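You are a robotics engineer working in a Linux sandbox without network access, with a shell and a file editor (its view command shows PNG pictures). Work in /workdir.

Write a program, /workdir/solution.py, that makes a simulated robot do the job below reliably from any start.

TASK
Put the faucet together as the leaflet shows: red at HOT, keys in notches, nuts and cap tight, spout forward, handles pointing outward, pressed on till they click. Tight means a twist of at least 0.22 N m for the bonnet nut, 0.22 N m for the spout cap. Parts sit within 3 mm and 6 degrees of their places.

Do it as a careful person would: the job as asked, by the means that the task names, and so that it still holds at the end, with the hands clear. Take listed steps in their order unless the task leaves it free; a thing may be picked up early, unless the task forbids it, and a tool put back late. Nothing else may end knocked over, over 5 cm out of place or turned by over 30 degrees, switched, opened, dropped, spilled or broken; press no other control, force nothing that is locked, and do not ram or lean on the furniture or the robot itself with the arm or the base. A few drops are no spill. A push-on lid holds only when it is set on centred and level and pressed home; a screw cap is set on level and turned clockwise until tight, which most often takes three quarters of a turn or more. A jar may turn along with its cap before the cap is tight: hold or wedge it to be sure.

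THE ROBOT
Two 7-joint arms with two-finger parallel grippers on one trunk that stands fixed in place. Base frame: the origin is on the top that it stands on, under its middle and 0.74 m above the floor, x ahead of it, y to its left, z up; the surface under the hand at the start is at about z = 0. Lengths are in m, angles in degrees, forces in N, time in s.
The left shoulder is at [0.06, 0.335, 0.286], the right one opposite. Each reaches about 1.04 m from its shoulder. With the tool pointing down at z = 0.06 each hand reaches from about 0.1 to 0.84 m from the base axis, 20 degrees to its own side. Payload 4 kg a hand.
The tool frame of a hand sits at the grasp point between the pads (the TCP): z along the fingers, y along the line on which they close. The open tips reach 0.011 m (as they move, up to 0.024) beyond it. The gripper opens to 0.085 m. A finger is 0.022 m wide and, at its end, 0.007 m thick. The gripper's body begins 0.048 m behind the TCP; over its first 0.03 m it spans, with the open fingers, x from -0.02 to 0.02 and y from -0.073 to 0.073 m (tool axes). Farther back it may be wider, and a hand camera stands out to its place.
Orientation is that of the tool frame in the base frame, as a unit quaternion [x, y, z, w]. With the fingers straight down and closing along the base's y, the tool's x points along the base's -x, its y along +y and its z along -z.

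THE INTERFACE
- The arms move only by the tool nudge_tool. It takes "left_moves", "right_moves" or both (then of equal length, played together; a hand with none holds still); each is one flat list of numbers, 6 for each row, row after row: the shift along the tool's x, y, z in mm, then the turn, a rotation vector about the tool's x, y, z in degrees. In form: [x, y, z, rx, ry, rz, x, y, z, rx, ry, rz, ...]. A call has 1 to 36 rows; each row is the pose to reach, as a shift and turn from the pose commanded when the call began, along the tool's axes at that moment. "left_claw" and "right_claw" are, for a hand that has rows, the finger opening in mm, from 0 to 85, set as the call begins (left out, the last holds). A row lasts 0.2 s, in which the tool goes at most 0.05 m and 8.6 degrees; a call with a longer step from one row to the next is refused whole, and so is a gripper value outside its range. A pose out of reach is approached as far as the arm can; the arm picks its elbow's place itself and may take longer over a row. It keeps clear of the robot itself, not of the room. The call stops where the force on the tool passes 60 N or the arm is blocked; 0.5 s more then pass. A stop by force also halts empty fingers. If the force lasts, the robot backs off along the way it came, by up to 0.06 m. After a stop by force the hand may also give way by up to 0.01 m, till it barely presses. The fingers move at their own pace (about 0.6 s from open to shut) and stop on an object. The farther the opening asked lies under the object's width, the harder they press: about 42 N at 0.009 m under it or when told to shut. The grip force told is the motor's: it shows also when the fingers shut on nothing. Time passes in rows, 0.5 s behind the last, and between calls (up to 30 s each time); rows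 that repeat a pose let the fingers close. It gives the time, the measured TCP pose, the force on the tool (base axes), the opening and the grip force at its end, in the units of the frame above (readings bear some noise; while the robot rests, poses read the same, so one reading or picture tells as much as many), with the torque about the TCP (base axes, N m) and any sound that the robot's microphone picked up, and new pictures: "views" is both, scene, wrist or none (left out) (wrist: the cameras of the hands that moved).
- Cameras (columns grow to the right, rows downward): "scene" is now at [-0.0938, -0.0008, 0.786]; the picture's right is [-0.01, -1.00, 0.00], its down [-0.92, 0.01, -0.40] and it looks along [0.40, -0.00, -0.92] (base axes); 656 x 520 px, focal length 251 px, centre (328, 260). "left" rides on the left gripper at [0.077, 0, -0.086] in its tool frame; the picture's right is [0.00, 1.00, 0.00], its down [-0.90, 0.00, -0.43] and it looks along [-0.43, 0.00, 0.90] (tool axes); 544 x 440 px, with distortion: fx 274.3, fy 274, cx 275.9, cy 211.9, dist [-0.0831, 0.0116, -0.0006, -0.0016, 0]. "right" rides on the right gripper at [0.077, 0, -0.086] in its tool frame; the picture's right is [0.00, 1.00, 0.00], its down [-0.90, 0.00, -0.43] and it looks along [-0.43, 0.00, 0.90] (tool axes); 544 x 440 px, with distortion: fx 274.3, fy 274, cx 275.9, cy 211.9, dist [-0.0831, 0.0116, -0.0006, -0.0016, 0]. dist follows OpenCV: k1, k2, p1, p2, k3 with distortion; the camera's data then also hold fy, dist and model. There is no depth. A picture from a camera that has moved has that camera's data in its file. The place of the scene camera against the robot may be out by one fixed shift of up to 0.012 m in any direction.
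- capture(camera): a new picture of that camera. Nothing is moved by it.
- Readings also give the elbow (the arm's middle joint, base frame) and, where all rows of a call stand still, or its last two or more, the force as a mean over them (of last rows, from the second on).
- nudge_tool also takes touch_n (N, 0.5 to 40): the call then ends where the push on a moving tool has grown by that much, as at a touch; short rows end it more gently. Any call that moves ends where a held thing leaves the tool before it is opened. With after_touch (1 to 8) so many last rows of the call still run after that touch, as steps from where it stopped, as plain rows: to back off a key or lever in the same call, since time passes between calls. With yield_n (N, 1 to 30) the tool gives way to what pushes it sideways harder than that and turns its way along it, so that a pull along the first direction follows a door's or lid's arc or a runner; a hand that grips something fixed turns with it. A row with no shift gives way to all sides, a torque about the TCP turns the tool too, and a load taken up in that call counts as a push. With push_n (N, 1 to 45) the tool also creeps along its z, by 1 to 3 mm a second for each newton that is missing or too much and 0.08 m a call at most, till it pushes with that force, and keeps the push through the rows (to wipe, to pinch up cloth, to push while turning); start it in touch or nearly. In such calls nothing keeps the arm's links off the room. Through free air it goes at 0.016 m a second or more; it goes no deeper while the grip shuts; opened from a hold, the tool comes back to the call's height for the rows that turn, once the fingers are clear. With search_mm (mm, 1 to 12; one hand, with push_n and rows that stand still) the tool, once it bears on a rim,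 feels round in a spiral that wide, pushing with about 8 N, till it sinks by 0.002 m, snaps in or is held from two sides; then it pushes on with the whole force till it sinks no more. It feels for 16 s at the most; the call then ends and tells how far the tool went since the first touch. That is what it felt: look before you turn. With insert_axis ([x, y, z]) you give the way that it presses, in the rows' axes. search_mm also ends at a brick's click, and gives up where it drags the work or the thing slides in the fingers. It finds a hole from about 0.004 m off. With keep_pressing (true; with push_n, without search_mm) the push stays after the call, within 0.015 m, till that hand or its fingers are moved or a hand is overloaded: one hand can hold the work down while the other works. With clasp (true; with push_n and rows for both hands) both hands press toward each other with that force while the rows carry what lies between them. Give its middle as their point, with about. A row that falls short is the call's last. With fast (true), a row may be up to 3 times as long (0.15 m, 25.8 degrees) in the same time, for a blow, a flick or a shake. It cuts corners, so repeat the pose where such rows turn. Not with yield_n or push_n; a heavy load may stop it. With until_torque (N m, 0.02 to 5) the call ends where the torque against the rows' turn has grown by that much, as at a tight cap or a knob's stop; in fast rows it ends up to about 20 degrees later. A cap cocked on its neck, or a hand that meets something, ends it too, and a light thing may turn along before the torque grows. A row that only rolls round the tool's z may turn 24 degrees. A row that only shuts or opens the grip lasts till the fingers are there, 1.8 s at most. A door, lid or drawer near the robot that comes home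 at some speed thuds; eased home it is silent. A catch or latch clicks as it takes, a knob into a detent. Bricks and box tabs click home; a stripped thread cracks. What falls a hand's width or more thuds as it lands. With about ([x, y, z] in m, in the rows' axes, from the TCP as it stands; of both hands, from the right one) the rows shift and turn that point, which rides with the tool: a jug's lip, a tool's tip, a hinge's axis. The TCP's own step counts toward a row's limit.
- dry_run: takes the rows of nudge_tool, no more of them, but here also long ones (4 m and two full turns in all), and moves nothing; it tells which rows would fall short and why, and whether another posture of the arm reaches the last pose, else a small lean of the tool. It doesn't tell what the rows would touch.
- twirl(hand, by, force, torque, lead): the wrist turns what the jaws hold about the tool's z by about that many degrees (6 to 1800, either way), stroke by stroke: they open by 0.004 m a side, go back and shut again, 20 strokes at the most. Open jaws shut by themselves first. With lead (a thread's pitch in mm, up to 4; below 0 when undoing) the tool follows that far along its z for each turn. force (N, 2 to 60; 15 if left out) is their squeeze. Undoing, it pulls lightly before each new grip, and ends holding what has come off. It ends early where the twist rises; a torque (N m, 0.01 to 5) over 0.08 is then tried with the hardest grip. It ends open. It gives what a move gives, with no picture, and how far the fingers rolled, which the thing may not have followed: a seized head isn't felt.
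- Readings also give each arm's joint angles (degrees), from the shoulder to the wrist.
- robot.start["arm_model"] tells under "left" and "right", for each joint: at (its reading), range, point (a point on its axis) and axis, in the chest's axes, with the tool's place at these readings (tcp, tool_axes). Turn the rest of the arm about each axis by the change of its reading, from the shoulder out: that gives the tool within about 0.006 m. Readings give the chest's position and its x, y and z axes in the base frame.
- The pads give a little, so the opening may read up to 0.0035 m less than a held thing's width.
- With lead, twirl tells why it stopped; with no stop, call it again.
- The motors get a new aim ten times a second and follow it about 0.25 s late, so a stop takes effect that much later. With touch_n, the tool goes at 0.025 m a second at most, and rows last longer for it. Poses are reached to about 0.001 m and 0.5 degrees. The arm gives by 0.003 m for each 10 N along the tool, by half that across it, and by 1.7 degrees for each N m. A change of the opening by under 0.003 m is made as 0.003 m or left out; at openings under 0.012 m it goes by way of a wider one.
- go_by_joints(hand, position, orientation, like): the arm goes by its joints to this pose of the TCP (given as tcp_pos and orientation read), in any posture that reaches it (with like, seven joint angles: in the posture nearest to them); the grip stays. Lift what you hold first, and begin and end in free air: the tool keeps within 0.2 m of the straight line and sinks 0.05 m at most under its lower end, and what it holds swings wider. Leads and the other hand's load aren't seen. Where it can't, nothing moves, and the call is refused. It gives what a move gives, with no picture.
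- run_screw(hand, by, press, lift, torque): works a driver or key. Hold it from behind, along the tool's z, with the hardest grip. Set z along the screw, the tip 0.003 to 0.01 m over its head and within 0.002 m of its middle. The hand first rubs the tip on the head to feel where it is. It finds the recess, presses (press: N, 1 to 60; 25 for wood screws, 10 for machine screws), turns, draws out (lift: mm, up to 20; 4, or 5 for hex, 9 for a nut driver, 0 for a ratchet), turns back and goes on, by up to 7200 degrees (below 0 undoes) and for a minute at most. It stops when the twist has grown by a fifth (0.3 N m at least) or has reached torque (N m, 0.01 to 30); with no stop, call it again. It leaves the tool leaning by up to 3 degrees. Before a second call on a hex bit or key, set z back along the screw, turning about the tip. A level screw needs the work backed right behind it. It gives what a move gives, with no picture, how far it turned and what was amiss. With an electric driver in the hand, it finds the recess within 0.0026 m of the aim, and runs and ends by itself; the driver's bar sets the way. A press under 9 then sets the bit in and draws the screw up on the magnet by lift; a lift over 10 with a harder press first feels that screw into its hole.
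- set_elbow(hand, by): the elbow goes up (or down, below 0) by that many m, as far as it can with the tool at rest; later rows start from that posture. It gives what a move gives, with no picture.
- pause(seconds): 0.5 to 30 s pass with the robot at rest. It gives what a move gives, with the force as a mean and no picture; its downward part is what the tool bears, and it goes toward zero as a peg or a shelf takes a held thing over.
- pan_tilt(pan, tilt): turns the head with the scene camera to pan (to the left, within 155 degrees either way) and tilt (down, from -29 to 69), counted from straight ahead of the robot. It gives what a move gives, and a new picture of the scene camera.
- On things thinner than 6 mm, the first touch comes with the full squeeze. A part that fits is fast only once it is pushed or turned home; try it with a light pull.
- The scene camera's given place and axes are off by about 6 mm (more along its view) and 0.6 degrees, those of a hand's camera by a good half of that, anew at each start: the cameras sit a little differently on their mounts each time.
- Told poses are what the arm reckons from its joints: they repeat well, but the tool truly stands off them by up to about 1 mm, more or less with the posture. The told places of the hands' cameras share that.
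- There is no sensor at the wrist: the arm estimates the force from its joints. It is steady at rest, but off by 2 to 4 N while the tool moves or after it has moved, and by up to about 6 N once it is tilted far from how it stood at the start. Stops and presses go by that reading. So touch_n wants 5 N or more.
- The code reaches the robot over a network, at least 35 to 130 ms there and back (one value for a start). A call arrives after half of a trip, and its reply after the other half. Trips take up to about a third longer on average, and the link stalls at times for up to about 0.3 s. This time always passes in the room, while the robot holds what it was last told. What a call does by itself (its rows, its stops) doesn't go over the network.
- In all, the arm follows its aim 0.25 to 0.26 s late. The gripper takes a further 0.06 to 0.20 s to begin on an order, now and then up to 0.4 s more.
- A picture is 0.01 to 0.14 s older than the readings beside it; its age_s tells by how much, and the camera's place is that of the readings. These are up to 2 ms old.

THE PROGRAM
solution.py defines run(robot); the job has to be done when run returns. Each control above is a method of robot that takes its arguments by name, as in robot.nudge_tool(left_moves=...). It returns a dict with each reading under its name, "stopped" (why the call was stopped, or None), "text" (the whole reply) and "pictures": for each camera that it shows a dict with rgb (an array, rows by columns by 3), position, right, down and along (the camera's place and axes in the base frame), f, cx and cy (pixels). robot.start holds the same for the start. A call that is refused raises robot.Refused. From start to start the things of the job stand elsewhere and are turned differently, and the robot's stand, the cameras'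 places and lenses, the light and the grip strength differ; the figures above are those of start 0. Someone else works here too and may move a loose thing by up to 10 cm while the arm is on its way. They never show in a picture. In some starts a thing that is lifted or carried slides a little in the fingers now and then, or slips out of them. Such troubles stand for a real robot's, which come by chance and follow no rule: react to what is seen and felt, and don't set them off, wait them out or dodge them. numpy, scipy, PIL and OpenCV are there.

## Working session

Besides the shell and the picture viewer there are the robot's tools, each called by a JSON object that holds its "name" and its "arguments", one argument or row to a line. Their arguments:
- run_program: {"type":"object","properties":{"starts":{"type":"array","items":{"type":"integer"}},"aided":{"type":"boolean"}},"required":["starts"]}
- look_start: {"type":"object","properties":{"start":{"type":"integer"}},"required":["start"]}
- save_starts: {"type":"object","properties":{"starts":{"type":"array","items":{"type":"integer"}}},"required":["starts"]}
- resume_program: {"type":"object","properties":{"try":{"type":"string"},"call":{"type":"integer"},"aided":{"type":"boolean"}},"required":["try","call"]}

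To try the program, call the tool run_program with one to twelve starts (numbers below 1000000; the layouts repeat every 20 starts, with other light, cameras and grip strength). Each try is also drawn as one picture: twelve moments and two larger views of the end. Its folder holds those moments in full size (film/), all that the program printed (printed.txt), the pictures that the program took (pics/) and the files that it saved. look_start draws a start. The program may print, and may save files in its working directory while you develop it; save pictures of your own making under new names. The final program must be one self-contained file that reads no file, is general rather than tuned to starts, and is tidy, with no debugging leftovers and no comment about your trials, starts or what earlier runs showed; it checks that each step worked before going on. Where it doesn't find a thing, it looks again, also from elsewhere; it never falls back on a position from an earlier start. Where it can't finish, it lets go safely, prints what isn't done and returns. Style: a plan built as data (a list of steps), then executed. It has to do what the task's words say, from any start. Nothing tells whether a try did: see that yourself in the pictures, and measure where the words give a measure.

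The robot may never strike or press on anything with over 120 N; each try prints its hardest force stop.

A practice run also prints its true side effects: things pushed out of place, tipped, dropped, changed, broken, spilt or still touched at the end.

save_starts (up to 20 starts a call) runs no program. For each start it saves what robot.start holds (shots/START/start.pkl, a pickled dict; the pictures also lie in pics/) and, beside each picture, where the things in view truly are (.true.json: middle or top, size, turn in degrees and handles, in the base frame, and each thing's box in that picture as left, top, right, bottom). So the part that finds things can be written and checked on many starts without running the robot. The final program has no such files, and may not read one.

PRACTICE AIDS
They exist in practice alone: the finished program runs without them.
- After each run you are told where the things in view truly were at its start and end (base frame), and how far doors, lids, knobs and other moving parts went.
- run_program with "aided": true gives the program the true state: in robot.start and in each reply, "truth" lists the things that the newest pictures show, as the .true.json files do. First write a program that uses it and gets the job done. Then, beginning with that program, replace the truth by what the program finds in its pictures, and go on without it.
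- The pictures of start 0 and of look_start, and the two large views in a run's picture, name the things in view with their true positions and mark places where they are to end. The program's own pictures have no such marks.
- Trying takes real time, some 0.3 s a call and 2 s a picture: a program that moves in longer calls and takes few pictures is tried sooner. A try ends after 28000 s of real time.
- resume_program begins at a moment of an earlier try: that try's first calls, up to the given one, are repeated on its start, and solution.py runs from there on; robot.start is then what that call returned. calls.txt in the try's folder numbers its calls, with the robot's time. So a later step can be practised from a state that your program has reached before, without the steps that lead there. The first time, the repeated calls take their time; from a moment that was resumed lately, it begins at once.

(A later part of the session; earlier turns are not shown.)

```bash
cd /workdir && cat src/k_job.py dev/trace.py dev/lib.py dev/ed.py dev/build.py
```

```text
# ---------------------------------------------------------------- the job

ATTEMPTS = 10


class Job:
    """Carries out steps. Each action first looks at how things are, so it can be repeated after a setback."""

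    def __init__(self, robot):
        parts = [spout(), handle('red'), handle('blue'), cartridge('red'), cartridge('blue'), cap(), nut(), nut(),
                 ring(), diverter()]
        self.bench = Bench(robot, parts)
        self.rig, self.hands, self.surveyed, self.done = self.bench.rig, Hands(self.bench), False, {}

    def place(self, step):
        return self.bench.body.pose @ shift(0, step.socket.middle[1], step.height * MM) @ turn(Z, step.yaw or 0)

    def part(self, step):
        """Of the parts with the step's name, the one nearest to its place."""
        named = [part for part in self.bench.parts if part.name == step.part and part.pose is not None]
        named = [part for part in named if self.done.get(part, step.socket) is step.socket]
        if not named:
            raise Setback(f'the {step.part} is not in sight')
        return min(named, key=lambda part: apart(part.pose, self.place(step))[0])

    def misturn(self, part, step):
        return 0 if step.yaw is None else wrapped(yaw_of(self.place(step)) - yaw_of(part.pose))

    def is_in_place(self, part, step):
        offset = (part.pose - self.place(step))[:3, 3]
        return (length(offset[:2]) < 4 * MM and offset[2] < SEATED and tilt_of(part.pose) < 6
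                and abs(self.misturn(part, step)) < step.leeway)

    def fit(self, step):
        """Takes the part to its place."""
        for _ in range(7):
            part = self.part(step)
            key_seen = self.bench.inspect(part)
            part.fitted = self.is_in_place(part, step)
            if part.fitted:
                return
            move = Planner(self.bench, part).next_move(shift(z=step.drop * MM) @ self.place(step), key_seen)
            if move is None:
                self.make_room(part)
                continue
            self.hands.pick_up(part, move)
            if move.final:
                self.hands.insert(move, step.socket)
                part.pose, part.fitted = shift(z=-step.drop * MM) @ move.target, True
            else:
                self.hands.set_down(move.arm, move.target, move.place)
        raise Setback(f'the {step.part} does not stay in its place')

    def make_room(self, part):
        """Takes away the loose part that is nearest to one that no hand can get at."""
        def distance(other):
            return other.distance(carry_back(other.pose, part.centre[None]))[0]

        others = [other for other in self.bench.placed(part) if other.grasps and not other.fitted]
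        if others and distance(other := min(others, key=distance)) < 0.1:
            self.bench.inspect(other)
            planner = Planner(self.bench, other)
            spots = planner.free_spots(self.bench.body.centre * (1, 1, 0))
            move = planner.move_aside([spot for spot in spots if length(spot - part.centre) > other.reach + 0.1])
            if move:
                self.hands.pick_up(other, move)
                self.hands.set_down(move.arm, move.target, move.place)
                return
        raise Setback(f'no hand can get at the {part.name}')

    def screw(self, step):
        self.hands.screw(self.part(step))

    def press(self, step):
        self.hands.press(self.part(step))

    def aim(self, step):
        """Swivels the part until it points the right way."""
        part = self.part(step)
        for _ in range(3):
            self.bench.inspect(part)
            if abs(self.misturn(part, step)) < step.leeway:
                return
            self.hands.swivel(part, self.misturn(part, step))
        raise Setback(f'the {step.part} does not point the right way')

    def survey(self, _):
        self.bench.survey()
        self.surveyed = True

    def clear(self, _=None):
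        """Frees both hands and raises them."""
        for arm in sorted(self.rig.arms, key=lambda arm: (arm.load is None, -arm.tool[2, 3])):
            if arm.load:
                self.hands.unload(arm)
            self.rig.park(arm)

    def recover(self, step):
        """Starts afresh: with free hands and a new look at where the loose parts are.
        A part that was lost right over its socket is first looked for in it."""
        near = min(self.rig.arms, key=lambda arm: arm.tool[2, 3]).tool[:3, 3]
        self.clear()
        for part in self.bench.missing():
            if part.lost_at is not None:
                near, lost_at, part.lost_at = carry(part.lost_at, part.middle), part.lost_at, None
                if length((lost_at - self.place(step))[:2, 3]) < 8 * MM:
                    part.pose, part.fitted = self.place(step), True
        if self.surveyed:
            self.bench.search_again(near)

    def carry_out(self, step):
        self.rig.sounds = ''
        for attempt in range(ATTEMPTS):
            try:
                if attempt:
                    self.recover(step)
                for action in step.actions:
                    action(self, step)
            except Setback as setback:
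                print(f'{step.words}: {setback}')
            else:
                if step.part:
                    self.done[self.part(step)] = step.socket
                return True
        return False


@dataclass
class Step:
    """One step of the leaflet. The part's foot is to be at height (mm) on the socket, its x turned by yaw from the
    body's to within leeway; it is let go drop (mm) higher."""
    words: str
    actions: tuple
    part: str = None
    socket: Thing = None
    height: float = 0
    yaw: float = None
    leeway: float = 4
    drop: float = 0


PLAN = [
    Step('find the faucet and its parts', (Job.survey,)),
    Step('red cartridge into HOT, key in the notch', (Job.fit,), 'red cartridge', HOT_SEAT, 72, -90, 12),
    Step('blue cartridge into COLD, key in the notch', (Job.fit,), 'blue cartridge', COLD_SEAT, 72, 90, 12),
    Step('bonnet nut tight at HOT', (Job.fit, Job.screw), 'bonnet nut', HOT_SEAT, 92),
    Step('bonnet nut tight at COLD', (Job.fit, Job.screw), 'bonnet nut', COLD_SEAT, 92),
    Step('diverter into the post', (Job.fit,), 'diverter', POST, 114),
    Step('bearing ring over the post', (Job.fit,), 'bearing ring', POST, 72, drop=16),
    Step('spout over the post', (Job.fit,), 'spout', POST, 80, yaw=183, leeway=20),
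    Step('spout cap tight', (Job.fit, Job.screw), 'spout cap', POST, 134),
    Step('spout forward', (Job.aim,), 'spout', POST, 80, yaw=180, leeway=3),
    Step('red handle clicked on at HOT, outward', (Job.fit, Job.press), 'red handle', HOT_STEM, 114.7, yaw=90),
    Step('blue handle clicked on at COLD, outward', (Job.fit, Job.press), 'blue handle', COLD_STEM, 114.7, yaw=-90),
    Step('hands clear', (Job.clear,)),
]


def run(robot):
    job = Job(robot)
    for index, step in enumerate(PLAN):
        if not job.carry_out(step):
            job.carry_out(PLAN[-1])
            print('Not done:', '; '.join(left.words for left in PLAN[index:-1] or [step]))
            return
    print('The faucet is put together.')
# ---- development tracing (not part of the final program)
import functools, pickle, resource, time
np.set_printoptions(precision=1, suppress=True, linewidth=200)
_WALL = globals().get('_WALL', 5000)
class _T: w0 = time.time(); spent = {}; t = 0; truth = {}; log = open('trace.txt', 'w'); n = 0; job = None; views = []
def _say(*a):
    print(f'{_T.t:6.1f} #{_T.n}', *a, file=_T.log, flush=True)
class _Robot:
    def __init__(s, r): s.r = r; s.start = r.start; s.Refused = r.Refused; s.see(r.start)
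    def see(s, reply):
        seen = {}
        for t in reply.get('truth') or []: seen.setdefault(t['name'], []).append(t)
        if reply.get('pictures'): _T.truth = seen
    def __getattr__(s, name):
        def call(**kw):
            w, t = time.time(), _T.t
            if w - _T.w0 > _WALL: raise SystemExit('out of test time')
            try: reply = getattr(s.r, name)(**kw)
            except s.r.Refused as e:
                _say('REFUSED', name, e); raise
            _T.n += 1; _T.t = reply.get('time_s', _T.t); s.see(reply)
            _T.spent[name] = _T.spent.get(name, 0) + np.array([1, time.time() - w, _T.t - t])
            if reply.get('stopped') or reply.get('heard') or name == 'twirl':
                _say('   ', name, str(reply.get('stopped'))[:70].replace('the force on the tool changed by as mu', 'touch'), reply.get('heard') or '', reply.get('fingers rolled', ''), *[reply.get(h + '_force') for h in ('left', 'right') if h + '_moves' in kw])
            return reply
        return call
def _err(part, pose):
    n = {'red handle': 'hot handle', 'blue handle': 'cold handle', 'diverter': 'diverter valve'}.get(part.name, part.name)
    if pose is None or n not in _T.truth: return ''
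    c = carry(pose, part.middle); t = min(_T.truth[n], key=lambda t: length(np.array(t['centre']) - c))
    yaw = t['yaw'] + (90 if 'body' in n else 180 if 'handle' in n else -90 if n == 'spout' else 0)
    return f"err{(c - t['centre']) * 1000} tilt {tilt_of(pose):.0f}/{t['tilt']}" + ('' if part.round and not part.key else f' yaw {wrapped(yaw_of(pose) - yaw):.1f}')
def _wrap(cls, name, after):
    f = getattr(cls, name)
    @functools.wraps(f)
    def g(*a, **k):
        r = f(*a, **k); after(r, *a); return r
    setattr(cls, name, g)
def _state(b):
    return dict(poses=[t.pose for t in b.room.things], fitted=[t.fitted for t in b.room.things], walls=b.room.walls, table=b.table and (b.table.shapes[0].centre, b.table.shapes[0].half, b.table.pose),
                cams={n: (c.error, c.table_tone) for n, c in (('left', b.rig.arms[0].camera), ('right', b.rig.arms[1].camera), ('scene', b.rig.head))},
                arms=[(a.tool, a.joints, a.opening, a.load and b.parts.index(a.load), a.grip) for a in b.rig.arms], body_poses={a.name: p for a, p in b.body_poses.items()}, truth=_T.truth, n=_T.n)
def _viewed(v, rig, picture, arm=None):
    if _T.job:
        v.index = len(_T.views); _T.views.append(dict(cam=arm.name if arm else 'scene', **_state(_T.job.bench)))
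_wrap(Rig, 'view', _viewed)
def _v(v): return f'v{getattr(v, "index", -1)}'
_last = {}
_wrap(Bench, 'measure', lambda r, b, p, pose, views: _last.update(score=r[0], views=views))
_wrap(Bench, 'inspect', lambda r, b, p: _say('  inspect', p.name, *map(_v, _last['views']), f"{_last['score']:.2f}", 'at', p.pose[:3, 3] * 1000, f'tilt {tilt_of(p.pose):.0f}', '' if r else 'NOKEY', _err(p, p.pose)))
_wrap(Bench, 'confirm', lambda r, b, p, v: _say('  confirm', _v(v), f'{agreement(p, p.pose, [v], b.screens(p))[0][0]:.2f}', _err(p, p.pose)))
_wrap(Bench, 'locate_socket', lambda r, b, s, a, v: _say('  socket', (r - b.body_poses[a])[:3, 3] * 1000, f'{agreement(b.body, r, [v], [t for t in b.parts if t.pose is not None])[0][0]:.2f}', _err(b.body, r)))
_wrap(Bench, 'find_parts', lambda r, b, *a: _say('  found; missing', [p.name for p in b.missing()], f'v{len(_T.views) - 1} cpu {time.process_time():.0f}'))
_wrap(Planner, 'next_move', lambda m, p, *a: _say('  move NONE') if m is None else _say('  move', m.arm.name, 'final' if m.final else f'to {m.target[:3, 3] * 1000} tilt {tilt_of(m.target):.0f}', f'cost {m.cost:.1f} lean {tilt_of(m.pick.tool @ DOWN):.0f}>{tilt_of(m.place.tool @ DOWN):.0f} open {m.pick.opening * 1000:.0f}'))
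_wrap(Bench, 'rummage', lambda r, b, p, spot, views: _say('    rummage', p.name, *map(_v, views), spot * 1000, f'{r[0]:.2f}', _err(p, r[1])))
_wrap(Hands, 'lower', lambda r, *a: _say(f'  lowered {r * 1000:.1f}'))
_wrap(Hands, 'close_on', lambda r, h, p, a, g, s: _say('  closed', f'{a.opening * 1000:.1f}/{g.width * 1000:.1f}'))
_cg = Bench.check_grip
def _check(b, arm, v):
    old = arm.grip; _cg(b, arm, v); p = arm.load; pose = arm.tool @ arm.grip
    _say('  grip', _v(v), f'{confidence(p, pose, [v], b.screens(p)):.2f} z {pose[2, 3] * 1000:.1f} moved', difference(arm.grip, old) * [1e3, 1e3, 1e3, 57, 57, 57], _err(p, pose))
Bench.check_grip = _check
_co = Job.carry_out
def _carry(job, step):
    _T.job = job; _say(step.words.upper(), f'[wall {time.time() - _T.w0:.0f} cpu {time.process_time():.0f} rss {resource.getrusage(0).ru_maxrss // 1024}]'); r = _co(job, step)
    pickle.dump(_T.views, open('views.pkl', 'wb')); return r
Job.carry_out = _carry
_si = Setback.__init__
def _setback(s, *a): _si(s, *a); _say('SETBACK', *a)
Setback.__init__ = _setback
_run = run
def run(robot):
    try: _run(_Robot(robot))
    except SystemExit as e: _say(e); print(e)
    finally: pickle.dump(_T.views, open('views.pkl', 'wb')); _say('END', f'wall {time.time() - _T.w0:.0f} cpu {time.process_time():.0f}', {k: v.round().tolist() for k, v in _T.spent.items()})
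import glob,json,pickle,os,sys,time
os.environ["OMP_NUM_THREADS"]=os.environ["OPENBLAS_NUM_THREADS"]="1"
_src=''.join(open(f).read() for f in sorted(glob.glob('/workdir/src/*.py')))
exec(compile(_src,'/tmp/all.py','exec')); open('/tmp/all.py','w').write(_src)
np.set_printoptions(precision=2,suppress=True,linewidth=200)
def load(png):
    d=json.load(open(png[:-4]+'.json')); d['rgb']=cv2.imread(png)[:,:,::-1].copy(); d['file']=png; return d
def save(f,im): cv2.imwrite(f,np.ascontiguousarray(im[:,:,::-1]))
def truth(s):
    T={}
    for c in ('scene','left','right'):
        for t in json.load(open(f'/workdir/shots/{s}/pics/000_{c}.true.json'))['things']: T[(t['name'],tuple(t['centre']))]=t
    return list(T.values())
def tiles(ims,cols):
    H=max(i.shape[0] for i in ims); W=max(i.shape[1] for i in ims)
    ims=[cv2.copyMakeBorder(i,0,H-i.shape[0]+2,0,W-i.shape[1]+2,0) for i in ims]
    while len(ims)%cols: ims.append(np.zeros_like(ims[0]))
    return np.vstack([np.hstack(ims[i:i+cols]) for i in range(0,len(ims),cols)])
def overlay(v,things,size=380,spots=False,pad=1.25,gain=1.3,draw=True):
    if not isinstance(things,list): things=[things]
    t=things[0]; uv=v.project(carry(t.pose,t.skin[::7,:3])); lo,hi=uv.min(0),uv.max(0); c=(lo+hi)/2; w=max(hi-lo)*pad+6; s=size/w
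    M=np.array([[s,0,size/2-s*c[0]],[0,s,size/2-s*c[1]]]); im=cv2.warpAffine(v.rgb,M,(size,size),flags=cv2.INTER_CUBIC)
    im=np.clip(im*float(gain),0,255).astype(np.uint8)
    if draw:
      for t in things:
        e,sp,col=t.seen_from(v.eye,t.pose,400)
        for p in (v.project(e[:,:3])-c)*s+size/2: cv2.circle(im,tuple(np.round(np.clip(p,-9999,9999)*16).astype(int)),10,(0,255,0),-1,cv2.LINE_AA,4)
        if spots:
            for p in (v.project(sp)-c)*s+size/2: cv2.circle(im,tuple(np.round(p).astype(int)),1,(255,0,255),-1)
    return im
def make(name):
    return {'red cartridge':lambda:cartridge('red'),'blue cartridge':lambda:cartridge('blue'),'diverter valve':diverter,'bearing ring':ring,'spout':spout,'bonnet nut':nut,'hot handle':lambda:handle('red'),'cold handle':lambda:handle('blue'),'spout cap':cap,'leaflet':leaflet,'faucet parts board':board,'faucet body':body}[name]()
def true_pose(t,th):
    n=t['name']; yaw=t['yaw']+(90 if n in('leaflet','faucet parts board','faucet body') else 180 if 'handle' in n else -90 if n=='spout' else 0)
    if n=='leaflet': return frame([*t['centre'][:2],0])@turn(Z,yaw)@shift(-.101)@th.rests[0]
    return frame(t['centre'])@turn(Z,yaw)@frame(-th.middle)
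def world(s):
    out=[]
    for t in truth(s):
        th=make(t['name']); th.pose=true_pose(t,th); th.true=t; out.append(th)
    return out
RUNS={int(d.split('start')[1]):d for d in sorted(glob.glob('/workdir/runs/01[123]_start*')) if os.path.exists(d+'/log.pkl')}
def dataset(s,cal=True):
    """views (with .tag,.cam) of a collected run, truth world, cameras"""
    d=RUNS[s]; log=pickle.load(open(d+'/log.pkl','rb')); fs=[f for f in sorted(glob.glob(d+'/pics/*.png')) if not os.path.basename(f).startswith('000')]
    arms=[Arm('left',1),Arm('right',-1)]; cams={'left':arms[0].camera,'right':arms[1].camera,'scene':Camera()}; V=[]
    for f,l in zip(fs,log):
        for a,(t,j,o) in zip(arms,l['arms']): a.tool,a.joints,a.opening=t,j,o
        v=View(load(f),cams[l['cam']],np.vstack([a.balls(wrist=a.name!=l['cam']) for a in arms])); v.tag,v.cam,v.file=l['tag'],l['cam'],f; V.append(v)
    if cal and os.path.exists(d+'/cal.pkl'):
        for k,e in pickle.load(open(d+'/cal.pkl','rb')).items(): cams[k].error=e
    return V,world(s%20),cams
def named(W,n): return [t for t in W if t.name==n][0]
class _Fake:
    def __init__(s): s.start=pickle.load(open('/workdir/shots/0/start.pkl','rb'))
class Replay:
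    """views and bench states of a traced run"""
    def __init__(s,d):
        s.d=glob.glob(f'/workdir/runs/{d}')[-1]; s.S=pickle.load(open(s.d+'/views.pkl','rb'))
        s.fs=[f for f in sorted(glob.glob(s.d+'/pics/*.png'),key=lambda f:int(os.path.basename(f).split('_')[0])) if not os.path.basename(f).startswith('000')]
        s.job=Job(_Fake()); s.b=s.job.bench; s.rig=s.b.rig; s.arms={a.name:a for a in s.rig.arms}
    def state(s,i):
        S=s.S[i]; b=s.b
        for t,p,f in zip(b.room.things,S['poses'],S['fitted']): t.pose,t.fitted=p,f
        b.room.walls=S['walls']; b.body_poses={s.arms[n]:p for n,p in S['body_poses'].items()}
        if S['table']:
            c,h,p=S['table']; b.table=Thing('table',[Block('table',*np.c_[c-h,c+h]/MM)]); b.table.pose=p
        for n,c in (('left',s.rig.arms[0].camera),('right',s.rig.arms[1].camera),('scene',s.rig.head)): c.error,c.table_tone=S['cams'][n]
        for a,(t,j,o,l,g) in zip(s.rig.arms,S['arms']): a.tool,a.aim,a.joints,a.opening,a.load,a.grip=t,t,j,o,None if l is None else b.parts[l],g
        return s.arms.get(S['cam'])
    def view(s,i):
        a=s.state(i); assert s.S[i]['cam'] in s.fs[i],(s.S[i]['cam'],s.fs[i]); v=s.rig.view(load(s.fs[i]),a); v.arm=a; return v
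    def views(s,ids,state=None):
        V=[s.view(i) for i in ids]; s.state(ids[-1] if state is None else state); return V
    def part(s,n): return [p for p in s.b.parts if p.name.startswith(n)][0]
def held(R,i,size=300,pad=1.6,draw=True,nxt=False):
    g=R.S[i+1]['arms'] if nxt else None
    v=R.view(i); a=v.arm; t=a.load; t.pose=a.tool@(g[a.name=='right'][4] if nxt else a.grip)
    im=overlay(v,[t],size,pad=pad,draw=False)
    uv=v.project(carry(t.pose,t.skin[::7,:3])); lo,hi=uv.min(0),uv.max(0); c=(lo+hi)/2; s=size/(max(hi-lo)*pad+6)
    if draw:
        for p in (v.project(showing(t,t.pose,v,R.b.screens(t),400)[0][:,:3])-c)*s+size/2: cv2.circle(im,tuple(np.round(p*16).astype(int)),9,(0,255,0),-1,cv2.LINE_AA,4)
    cv2.putText(im,str(i),(3,14),0,.5,(255,255,0)); t.pose=None; return im
def sub(f,a,b):
    f='/workdir/src/'+[n for n in __import__('os').listdir('/workdir/src') if n.startswith(f)][0]
    s=open(f).read(); assert s.count(a)==1,(f,a,s.count(a)); open(f,'w').write(s.replace(a,b))
def between(f,a,b,new):
    """replace from a up to (not including) b; b None = end"""
    f='/workdir/src/'+[n for n in __import__('os').listdir('/workdir/src') if n.startswith(f)][0]
    s=open(f).read(); assert s.count(a)==1,(f,a,s.count(a)); i=s.index(a); j=len(s) if b is None else s.index(b,i+1); open(f,'w').write(s[:i]+new+s[j:])
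import sys,glob
s=''.join(open(f).read() for f in sorted(glob.glob('/workdir/src/*.py')))
for f in sys.argv[1:]: s+='\n\n'+open(f).read()
open('/workdir/solution.py','w').write(s.rstrip()+'\n'); compile(s,'solution.py','exec'); print(len(s.split('\n')),'lines')
```

```bash
cd /workdir && cut -c1-190 runs/017_start0/trace.txt | grep -v "^.\{0,14\}  socket"
```

```text
   0.0 #0 FIND THE FAUCET AND ITS PARTS [wall 0 cpu 1 rss 111]
  64.1 #24     rummage diverter v9 v10 [215.  208.5  24. ] 0.08 err[148.2 221.6   8.2] tilt 169/0
  64.1 #24     rummage diverter v9 v10 [187.  250.5  15. ] 0.11 err[126.7 256.8  -1.7] tilt 113/0
  64.1 #24     rummage diverter v2 v7 v3 [ 289.2 -108.7   59.7] 0.40 err[ 236.4 -143.9   72.3] tilt 28/0
  97.8 #26   found; missing [] v11 cpu 84
  97.8 #26 RED CARTRIDGE INTO HOT, KEY IN THE NOTCH [wall 381 cpu 84 rss 392]
 110.7 #30   inspect red cartridge v12 v13 0.77 at [ 165.6 -231.9   -0. ] tilt 0  err[-2.4  3.1 -0.9] tilt 0/0 yaw 0.5
 110.7 #30   move left final cost 3.3 lean 0>0 open 34
 116.9 #33   confirm v14 0.80 err[-2.4  3.2 -0.9] tilt 0/0 yaw 0.5
 122.1 #36   closed 10.0/10.0
 131.9 #40 SETBACK DROPPED red cartridge from [ 349.3 -157.1  262.4]
 148.9 #48     rummage red cartridge v16 v17 [ 349.2 -168.7   59.6] 0.38 err[ 9.7 23.5  0.5] tilt 90/90 yaw 55.0
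 148.9 #48     rummage red cartridge v17 v16 [ 289.2 -168.7   59.7] 0.38 err[ 9.9 23.3  0.5] tilt 90/90 yaw 99.1
 148.9 #48     rummage red cartridge v17 v16 [ 349.1 -228.7   59.5] 0.29 err[ 54.9 -14.7  41.1] tilt 0/90 yaw 94.8
 176.1 #50     rummage red cartridge v18 v16 v17 [ 349.2 -168.7   59.6] 0.38 err[ 9.9 23.3  0.6] tilt 90/90 yaw 69.0
 176.1 #50     rummage red cartridge v18 v17 v16 [ 289.2 -168.7   59.7] 0.38 err[ 9.9 23.3  0.6] tilt 90/90 yaw 69.1
 176.1 #50     rummage red cartridge v18 v17 v16 [ 349.1 -228.7   59.5] 0.40 err[ 48.  -28.1  28.8] tilt 12/90 yaw 83.9
 205.3 #52     rummage red cartridge v17 v19 v18 [ 274.5 -267.5   15. ] 0.63 err[-2.5  1.7  0.5] tilt 90/90 yaw -90.6
 205.3 #52   found; missing [] v19 cpu 158
 229.6 #58     rummage red cartridge v21 v20 [ 293.5 -233.3   61.5] 0.62 err[-2.5  1.9  0.8] tilt 90/90 yaw -96.1
 229.6 #58   inspect red cartridge v21 v20 0.62 at [ 308.6 -207.1   61.9] tilt 90  err[-2.5  1.9  0.9] tilt 90/90 yaw 97.1
 229.6 #58   move left to [ 230.2 -150.     9.7] tilt 90 cost 6.6 lean 23>0 open 34
 249.2 #61   confirm v22 0.71 err[-2.8  1.8  0.8] tilt 90/90 yaw 97.2
 254.4 #64   closed 10.0/10.0
 262.3 #68   grip v23 0.55 z 39.2 moved [ 0.1  0.7  0.6 -0.   0.6 -0. ] err[-0.2  2.6  1.5] tilt 89/90 yaw 74.2
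 276.1 #77   inspect red cartridge v24 v25 0.66 at [ 232.  -148.8   10. ] tilt 90  err[-1.2  2.8  1. ] tilt 90/90 yaw -12.6
 276.1 #77   move left to [ 200. -150.    0.] tilt 0 cost 9.9 lean 45>45 open 34
 289.0 #81   confirm v26 0.73 err[-1.3  1.9  0.9] tilt 90/90 yaw -12.7
 294.2 #84   closed 10.0/10.0
 296.1 #85     nudge_tool stopped in row 7 (left hand): the held thing left the tool; the comman   [-0.7, -0.5, -0.7]
 299.0 #87 SETBACK the red cartridge did not come along
 317.9 #95   found; missing [] v29 cpu 182
 325.4 #99   inspect red cartridge v30 v31 0.65 at [ 232.  -150.     9.4] tilt 90  err[-0.2  2.   0.4] tilt 90/90 yaw -22.0
 325.4 #99   move left to [ 200. -150.    0.] tilt 0 cost 12.9 lean 45>45 open 34
 338.4 #103   confirm v32 0.71 err[0.6 1.4 0.5] tilt 90/90 yaw -22.2
 343.7 #106   closed 10.0/10.0
 357.1 #112   grip v33 0.50 z 29.8 moved [-0.9 -0.4 -0.3 -0.  -0.3 -0. ] err[-1.1  2.3 -1. ] tilt 0/0 yaw 12.8
 361.1 #114     nudge_tool stopped in row 8 (left hand): touchch   [0.1, 0.1, 0.6]
 371.7 #121   inspect red cartridge v34 v35 0.76 at [ 199.5 -149.     0.5] tilt 0  err[-1.5  3.  -0.3] tilt 0/0 yaw -0.8
 371.7 #121   move left final cost 3.1 lean 0>0 open 34
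 379.3 #124   confirm v36 0.84 err[-1.6  3.3 -0.3] tilt 0/0 yaw -0.8
 384.5 #127   closed 10.0/10.0
 390.1 #131   grip v37 0.49 z 116.5 moved [-0.3  0.2  0.1  0.  -0.2  0. ] err[-0.8  3.3 -0.3] tilt 0/0 yaw -0.9
 395.1 #133     nudge_tool stopped in row 12 (left hand): touchc   [-0.3, -0.5, 0.8]
 395.1 #133   lowered 1.3
 404.6 #140   inspect red cartridge v38 v39 0.68 at [ 349.9 -156.5   71. ] tilt 0 NOKEY err[-0.   4.4 -1.8] tilt 0/0 yaw -1.1
 404.6 #140 BLUE CARTRIDGE INTO COLD, KEY IN THE NOTCH [wall 1062 cpu 193 rss 392]
 420.9 #146   inspect blue cartridge v40 v41 0.74 at [190.6 121.7   9.6] tilt 0  err[-2.4  0.7 -0.2] tilt 0/0 yaw -0.1
 420.9 #146   move right final cost 3.4 lean 0>0 open 34
 432.2 #149   confirm v42 0.84 err[-2.6  0.8 -0.2] tilt 0/0 yaw -0.1
 437.3 #152   closed 10.0/10.0
 450.4 #157     nudge_tool None thud  [0.8, 0.7, 0.6]
 451.6 #158 SETBACK DROPPED blue cartridge from [ 391.1 -241.3  220.4]
 468.6 #166     rummage blue cartridge v45 v44 [ 349.1 -228.7   59.5] 0.59 err[-0.5 -1.4  0.9] tilt 90/90 yaw 100.8
 468.6 #166   found; missing [] v45 cpu 207
 482.8 #170   inspect blue cartridge v46 v47 0.68 at [ 364.4 -223.9   81.4] tilt 90  err[-0.3 -1.2  0.4] tilt 90/90 yaw -93.5
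 482.8 #170   move left to [ 200. -150.    0.] tilt 0 cost 9.3 lean 48>45 open 34
 500.3 #175   confirm v48 0.69 err[-1.6 -0.4  0.3] tilt 90/90 yaw -93.9
 506.2 #178   closed 9.5/10.0
 520.8 #184   grip v49 0.56 z 26.0 moved [ 1.7 -0.5  4.5  0.   2.9  0. ] err[-2.1 -1.2 -0.9] tilt 2/0 yaw -131.9
 537.3 #193   inspect blue cartridge v50 v51 0.75 at [ 201.8 -148.1   -0.1] tilt 0  err[ 0.8  1.9 -0.9] tilt 0/0 yaw 1.7
 537.3 #193   move left final cost 5.2 lean 20>20 open 34
 549.0 #196   confirm v52 0.85 err[ 1.8  1.5 -0.9] tilt 0/0 yaw 1.7
 554.2 #199   closed 10.0/10.0
 562.4 #201 REFUSED go_by_joints it found no way there; nothing moved
 570.6 #205   grip v53 0.59 z 118.0 moved [-0.9 -0.6 -0.   0.2 -0.2 -0. ] err[-0.8 -1.9 -0.9] tilt 1/0 yaw 1.8
 575.2 #207   lowered 0.5
 592.7 #215   inspect blue cartridge v54 v55 0.66 at [ 349.8 -360.6   72.6] tilt 0 NOKEY err[-0.1 -1.6 -0.3] tilt 0/0 yaw -2.0
 592.7 #215 BONNET NUT TIGHT AT HOT [wall 1401 cpu 216 rss 392]
 601.6 #220   inspect bonnet nut v56 v57 0.78 at [323.   65.3   8.6] tilt 0  err[ 0.   0.3 -0.4] tilt 0/0
 601.6 #220   move right final cost 3.4 lean 0>0 open 62
 609.3 #223   confirm v58 0.60 err[ 0.4  0.9 -0.3] tilt 0/0
 614.9 #226   closed 39.5/38.5
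 625.2 #231 SETBACK DROPPED bonnet nut from [ 350.  -157.   206.9]
 643.0 #239     rummage bonnet nut v60 v61 [ 349.2 -168.7   59.6] 0.56 err[ -29.  -226.5   60.1] tilt 22/0
 643.0 #239     rummage bonnet nut v60 v61 [ 409.2 -168.8   59.5] 0.32 err[  22.2 -206.4   42.3] tilt 83/0
 643.0 #239     rummage bonnet nut v60 v61 [ 349.2 -108.7   59.6] 0.36 err[ -58.2 -226.9   64.8] tilt 96/0
 670.4 #242     rummage bonnet nut v62 v60 [ 166.  -372.5   15. ] 0.47 err[ 0.4 -0.5 -1.2] tilt 90/90
 670.4 #242     rummage bonnet nut v60 v61 v62 [ 349.1 -228.7   59.5] 0.47 err[184.9 105.5  49.8] tilt 150/90
 670.4 #242     rummage bonnet nut v61 v60 v62 [ 289.2 -168.7   59.7] 0.43 err[ -60.7 -228.4   86.5] tilt 76/0
 692.9 #244     rummage bonnet nut v63 v60 v61 [ 349.2 -168.7   59.6] 0.61 err[ -23.5 -226.9   58.9] tilt 39/0
 692.9 #244     rummage bonnet nut v63 v60 v61 [ 409.2 -168.8   59.5] 0.56 err[ -21.8 -226.5   53.2] tilt 58/0
 692.9 #244     rummage bonnet nut v63 v60 v61 [ 349.2 -108.7   59.6] 0.50 err[ -67.3 -228.7   39. ] tilt 98/0
 722.5 #246     rummage bonnet nut v63 v64 v60 [ 349.1 -228.7   59.5] 0.47 err[192.4 175.   64.2] tilt 96/90
 722.5 #246     rummage bonnet nut v64 v63 v60 [ 409.2 -108.8   59.5] 0.35 err[ -19.1 -236.5   70.7] tilt 90/0
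 722.5 #246     rummage bonnet nut v64 v63 v60 [ 409.1 -228.8   59.4] 0.48 err[192.5 176.2  63.2] tilt 95/90
 752.3 #248     rummage bonnet nut v61 v63 v64 [ 289.2 -108.7   59.7] 0.43 err[ -69.2 -222.6   39.8] tilt 101/0
 752.3 #248     rummage bonnet nut v61 v63 v62 [ 289.1 -228.7   59.6] 0.36 err[153.4 120.1  70.4] tilt 123/90
 752.3 #248     rummage bonnet nut v63 v62 v60 [ 349.  -288.7   59.5] 0.54 err[174.7 104.4  56.8] tilt 6/90
 782.0 #250     rummage bonnet nut v64 v63 v60 [ 409.  -288.8   59.4] 0.31 err[200.3  63.7  71. ] tilt 108/90
 782.0 #250     rummage bonnet nut v62 v61 v63 [ 289.  -288.7   59.6] 0.37 err[123.9  29.3  57. ] tilt 60/90
 782.0 #250     rummage bonnet nut v62 v63 v60 [ 349.  -348.7   59.5] 0.54 err[183.7  -2.3  42.9] tilt 26/90
 824.2 #255     rummage bonnet nut v63 v62 v60 [ 409.  -348.8   59.4] 0.43 err[186.3  24.3  57.6] tilt 170/90
 824.2 #255     rummage bonnet nut v62 v61 v63 [ 289.  -348.7   59.6] 0.46 err[130.8  14.9  40.9] tilt 67/90
 824.2 #255     rummage bonnet nut v63 v60 v61 [ 348.9 -408.7   59.4] 0.47 err[154.9 -36.3   5.7] tilt 102/90
 865.6 #259     rummage bonnet nut v68 v64 v65 [ 409.2 -108.8   59.5] 0.50 err[ -20.7 -214.6   58.9] tilt 90/0
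 865.6 #259     rummage bonnet nut v68 v64 v63 [ 409.1 -228.8   59.4] 0.44 err[192.2 169.1  66.4] tilt 96/90
 865.6 #259     rummage bonnet nut v62 v63 v61 [ 421.5 -365.5   15. ] 0.23 err[241.9 -13.3  -0.4] tilt 90/90
 890.9 #261     rummage bonnet nut v69 v61 v63 [ 289.2 -108.7   59.7] 0.58 err[ -73.8 -226.3   12.5] tilt 81/0
 890.9 #261     rummage bonnet nut v63 v60 v61 [ 408.9 -408.8   59.3] 0.25 err[257.6 -10.6 -18.1] tilt 93/90
 890.9 #261     rummage bonnet nut v62 v63 v61 [ 288.9 -408.7   59.5] 0.45 err[135.9  -9.2  20.4] tilt 7/90
 921.1 #263     rummage bonnet nut v69 v66 [215.  215.5  24. ] 0.30 err[-164.8  137.6   -6.7] tilt 121/0
 921.1 #263     rummage bonnet nut v66 v69 [82. 16. 15.] 0.34 err[-290.   -74.6   -1.3] tilt 90/0
 967.7 #270     rummage bonnet nut v72 v64 v63 [ 409.  -288.8   59.4] 0.41 err[204.9 111.6  58.6] tilt 82/90
 967.7 #270     rummage bonnet nut v72 v62 v63 [ 349.  -348.7   59.5] 0.43 err[174.    4.9  63.8] tilt 0/90
 967.7 #270     rummage bonnet nut v72 v63 v62 [ 409.  -348.8   59.4] 0.37 err[188.4  43.7  39. ] tilt 70/90
1010.9 #275     rummage bonnet nut v72 v63 v60 [ 348.9 -408.7   59.4] 0.53 err[175.8   2.7  43.9] tilt 21/90
1010.9 #275     rummage bonnet nut v72 v63 v60 [ 408.9 -408.8   59.3] 0.40 err[203.4   6.6  57.8] tilt 98/90
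1067.1 #285   found; missing ['bonnet nut'] v75 cpu 532
1074.2 #290   inspect bonnet nut v76 v77 0.68 at [375.8  75.    9.2] tilt 0  err[-1.2  1.   0.2] tilt 0/0
1074.2 #290   move right final cost 3.3 lean 0>0 open 62
1088.9 #295   confirm v78 0.78 err[-0.1  0.7  0.1] tilt 0/0
1094.7 #298   closed 39.3/38.5
1101.1 #301     nudge_tool None thud  [1.3, 1.6, -2.1]
1102.3 #302 SETBACK DROPPED bonnet nut from [ 350.6 -156.4  230. ]
1123.1 #310     rummage bonnet nut v80 v81 [ 349.2 -168.7   59.6] 0.57 err[98.5 42.2 71.8] tilt 0/0
1123.1 #310     rummage bonnet nut v81 v80 [ 349.2 -108.7   59.6] 0.51 err[98.2 54.6 75.7] tilt 80/0
1123.1 #310     rummage bonnet nut v80 v81 [ 289.2 -168.7   59.7] 0.75 err[ 0.   0.1 -0.6] tilt 0/0
1155.4 #313     rummage bonnet nut v82 v80 [ 166.  -372.5   15. ] 0.52 err[ 0.7 -0.9 -1. ] tilt 90/90
1155.4 #313     rummage bonnet nut v80 v81 [ 409.2 -168.8   59.5] 0.51 err[98.6 42.2 71.9] tilt 180/0
1155.4 #313     rummage bonnet nut v80 v82 v81 [ 349.1 -228.7   59.5] 0.45 err[104.1  -8.8  71.4] tilt 105/0
1182.0 #315     rummage bonnet nut v83 v80 v81 [ 349.2 -168.7   59.6] 0.64 err[100.7  47.1  51.2] tilt 12/0
1182.0 #315     rummage bonnet nut v83 v80 v81 [ 289.2 -168.7   59.7] 0.76 err[-0.1 -0.1 -0.6] tilt 0/0
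1182.0 #315     rummage bonnet nut v83 v80 v81 [ 409.2 -168.8   59.5] 0.49 err[107.1  44.8  64. ] tilt 95/0
1214.2 #317     rummage bonnet nut v83 v84 v80 [ 349.1 -228.7   59.5] 0.48 err[106.6  -8.2  72.4] tilt 95/0
1214.2 #317     rummage bonnet nut v81 v83 v80 [ 289.2 -108.7   59.7] 0.66 err[48.6 47.3 52.2] tilt 78/0
1214.2 #317     rummage bonnet nut v84 v81 v83 [ 409.2 -108.8   59.5] 0.44 err[94.7 44.8 79.8] tilt 90/0
1244.9 #319     rummage bonnet nut v83 v82 v80 [ 289.1 -228.7   59.6] 0.76 err[-0.3 -0.1 -0.1] tilt 0/0
1244.9 #319     rummage bonnet nut v84 v83 v80 [ 409.1 -228.8   59.4] 0.43 err[101.2 -64.7  71.5] tilt 10/0
1244.9 #319     rummage bonnet nut v83 v82 v80 [ 349.  -288.7   59.5] 0.56 err[ 89.8 -72.8  72. ] tilt 0/0
1244.9 #319   found; missing [] v85 cpu 669
1283.9 #324     rummage bonnet nut v87 v86 [ 345.8 -270.8   84. ] 0.54 err[ 99.5 -59.4  55.8] tilt 146/0
1299.6 #328     rummage bonnet nut v89 v88 v87 v86 [ 345.8 -270.8   84. ] 0.64 err[ 99.8 -59.5  53.5] tilt 147/0
1299.6 #328   inspect bonnet nut v89 v88 v87 v86 0.45 at [ 354.2 -262.5   56.9] tilt 9  err[100.  -63.8  56.7] tilt 9/0
1299.6 #328   move NONE
1299.6 #328 SETBACK no hand can get at the bonnet nut
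1329.3 #335   found; missing [] v92 cpu 691
1341.0 #339     rummage bonnet nut v94 v93 [ 356.  -261.8   68.7] 0.46 err[110.4 -82.6  80.6] tilt 83/0
1357.8 #343     rummage bonnet nut v96 v95 v94 v93 [ 356.  -261.8   68.7] 0.44 err[ 91.7 -66.5  79.6] tilt 90/0
1357.8 #343   inspect bonnet nut v96 v95 v94 v93 0.44 at [ 338.6 -256.7   91.6] tilt 90  err[ 91.7 -66.5  79.6] tilt 90/0
1357.8 #343   move right to [ 500. -210.    0.] tilt 0 cost 9.1 lean 45>45 open 62
1377.7 #347 SETBACK the bonnet nut has moved
1397.5 #355   found; missing [] v100 cpu 713
1404.0 #359     rummage bonnet nut v102 v101 [ 347.7 -264.5   91.6] 0.59 err[113.2 -41.1  81. ] tilt 75/0
1404.0 #359   inspect bonnet nut v102 v101 0.30 at [ 380.8 -239.    89.9] tilt 75  err[113.2 -41.1  81. ] tilt 75/0
1404.0 #359   move right to [ 510.4 -204.    19.7] tilt 90 cost 9.0 lean 25>0 open 48
1423.5 #363 SETBACK the bonnet nut has moved
1439.4 #370     rummage bonnet nut v106 v105 [ 409.1 -228.8   59.4] 0.36 err[109.3 -24.7  79.7] tilt 90/0
1439.4 #370     rummage bonnet nut v105 v106 [ 409.2 -168.8   59.5] 0.38 err[132.6  36.   59.8] tilt 90/0
1439.4 #370     rummage bonnet nut v106 v105 [ 349.1 -228.7   59.5] 0.47 err[109.6 -36.3  79.7] tilt 90/0
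1466.3 #372     rummage bonnet nut v105 v106 [ 349.2 -168.7   59.6] 0.64 err[52.6 29.4 46.6] tilt 102/0
1466.3 #372     rummage bonnet nut v106 v105 [ 409.  -288.8   59.4] 0.41 err[132.8 -70.3  59.6] tilt 90/0
1466.3 #372     rummage bonnet nut v106 v105 [ 349.  -288.7   59.5] 0.42 err[ 105.8 -120.4   79.7] tilt 95/0
1493.0 #375     rummage bonnet nut v105 v106 [ 409.2 -108.8   59.5] 0.55 err[201.8 113.4   4.9] tilt 80/0
1493.0 #375     rummage bonnet nut v107 v106 v105 [ 289.1 -228.7   59.6] 0.77 err[-0.2  0.8  0.3] tilt 0/0
1493.0 #375     rummage bonnet nut v105 v106 [ 349.2 -108.7   59.6] 0.49 err[87.9 46.9 58.2] tilt 38/0
1521.6 #377     rummage bonnet nut v107 v109 [ 166.  -372.5   15. ] 0.52 err[0.8 0.4 0.4] tilt 90/90
1521.6 #377     rummage bonnet nut v109 v106 v105 [ 409.1 -228.8   59.4] 0.38 err[109.9 -11.3  79.7] tilt 90/0
1521.6 #377     rummage bonnet nut v109 v105 v106 [ 409.2 -168.8   59.5] 0.57 err[99.1 47.1 58.3] tilt 43/0
1550.2 #379     rummage bonnet nut v109 v106 v105 [ 349.1 -228.7   59.5] 0.47 err[ 82.5 -37.5  66.4] tilt 104/0
1550.2 #379     rummage bonnet nut v109 v105 v106 [ 349.2 -168.7   59.6] 0.61 err[87.  46.7 55.3] tilt 141/0
1550.2 #379     rummage bonnet nut v110 v109 v105 [ 409.2 -108.8   59.5] 0.37 err[139.   69.3  34.5] tilt 105/0
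1589.7 #382     rummage bonnet nut v110 v109 v105 [ 349.2 -108.7   59.6] 0.62 err[57.2 43.4 60.4] tilt 109/0
1589.7 #382   found; missing [] v111 cpu 862
1612.3 #383 out of test time
1612.3 #383 END wall 3909 cpu 862 {'go_by_joints': [173.0, 1639.0, 1381.0], 'pan_tilt': [9.0, 23.0, 10.0], 'capture': [103.0, 156.0, 0.0], 'nudge_tool': [98.0, 346.0, 222.0]}
```

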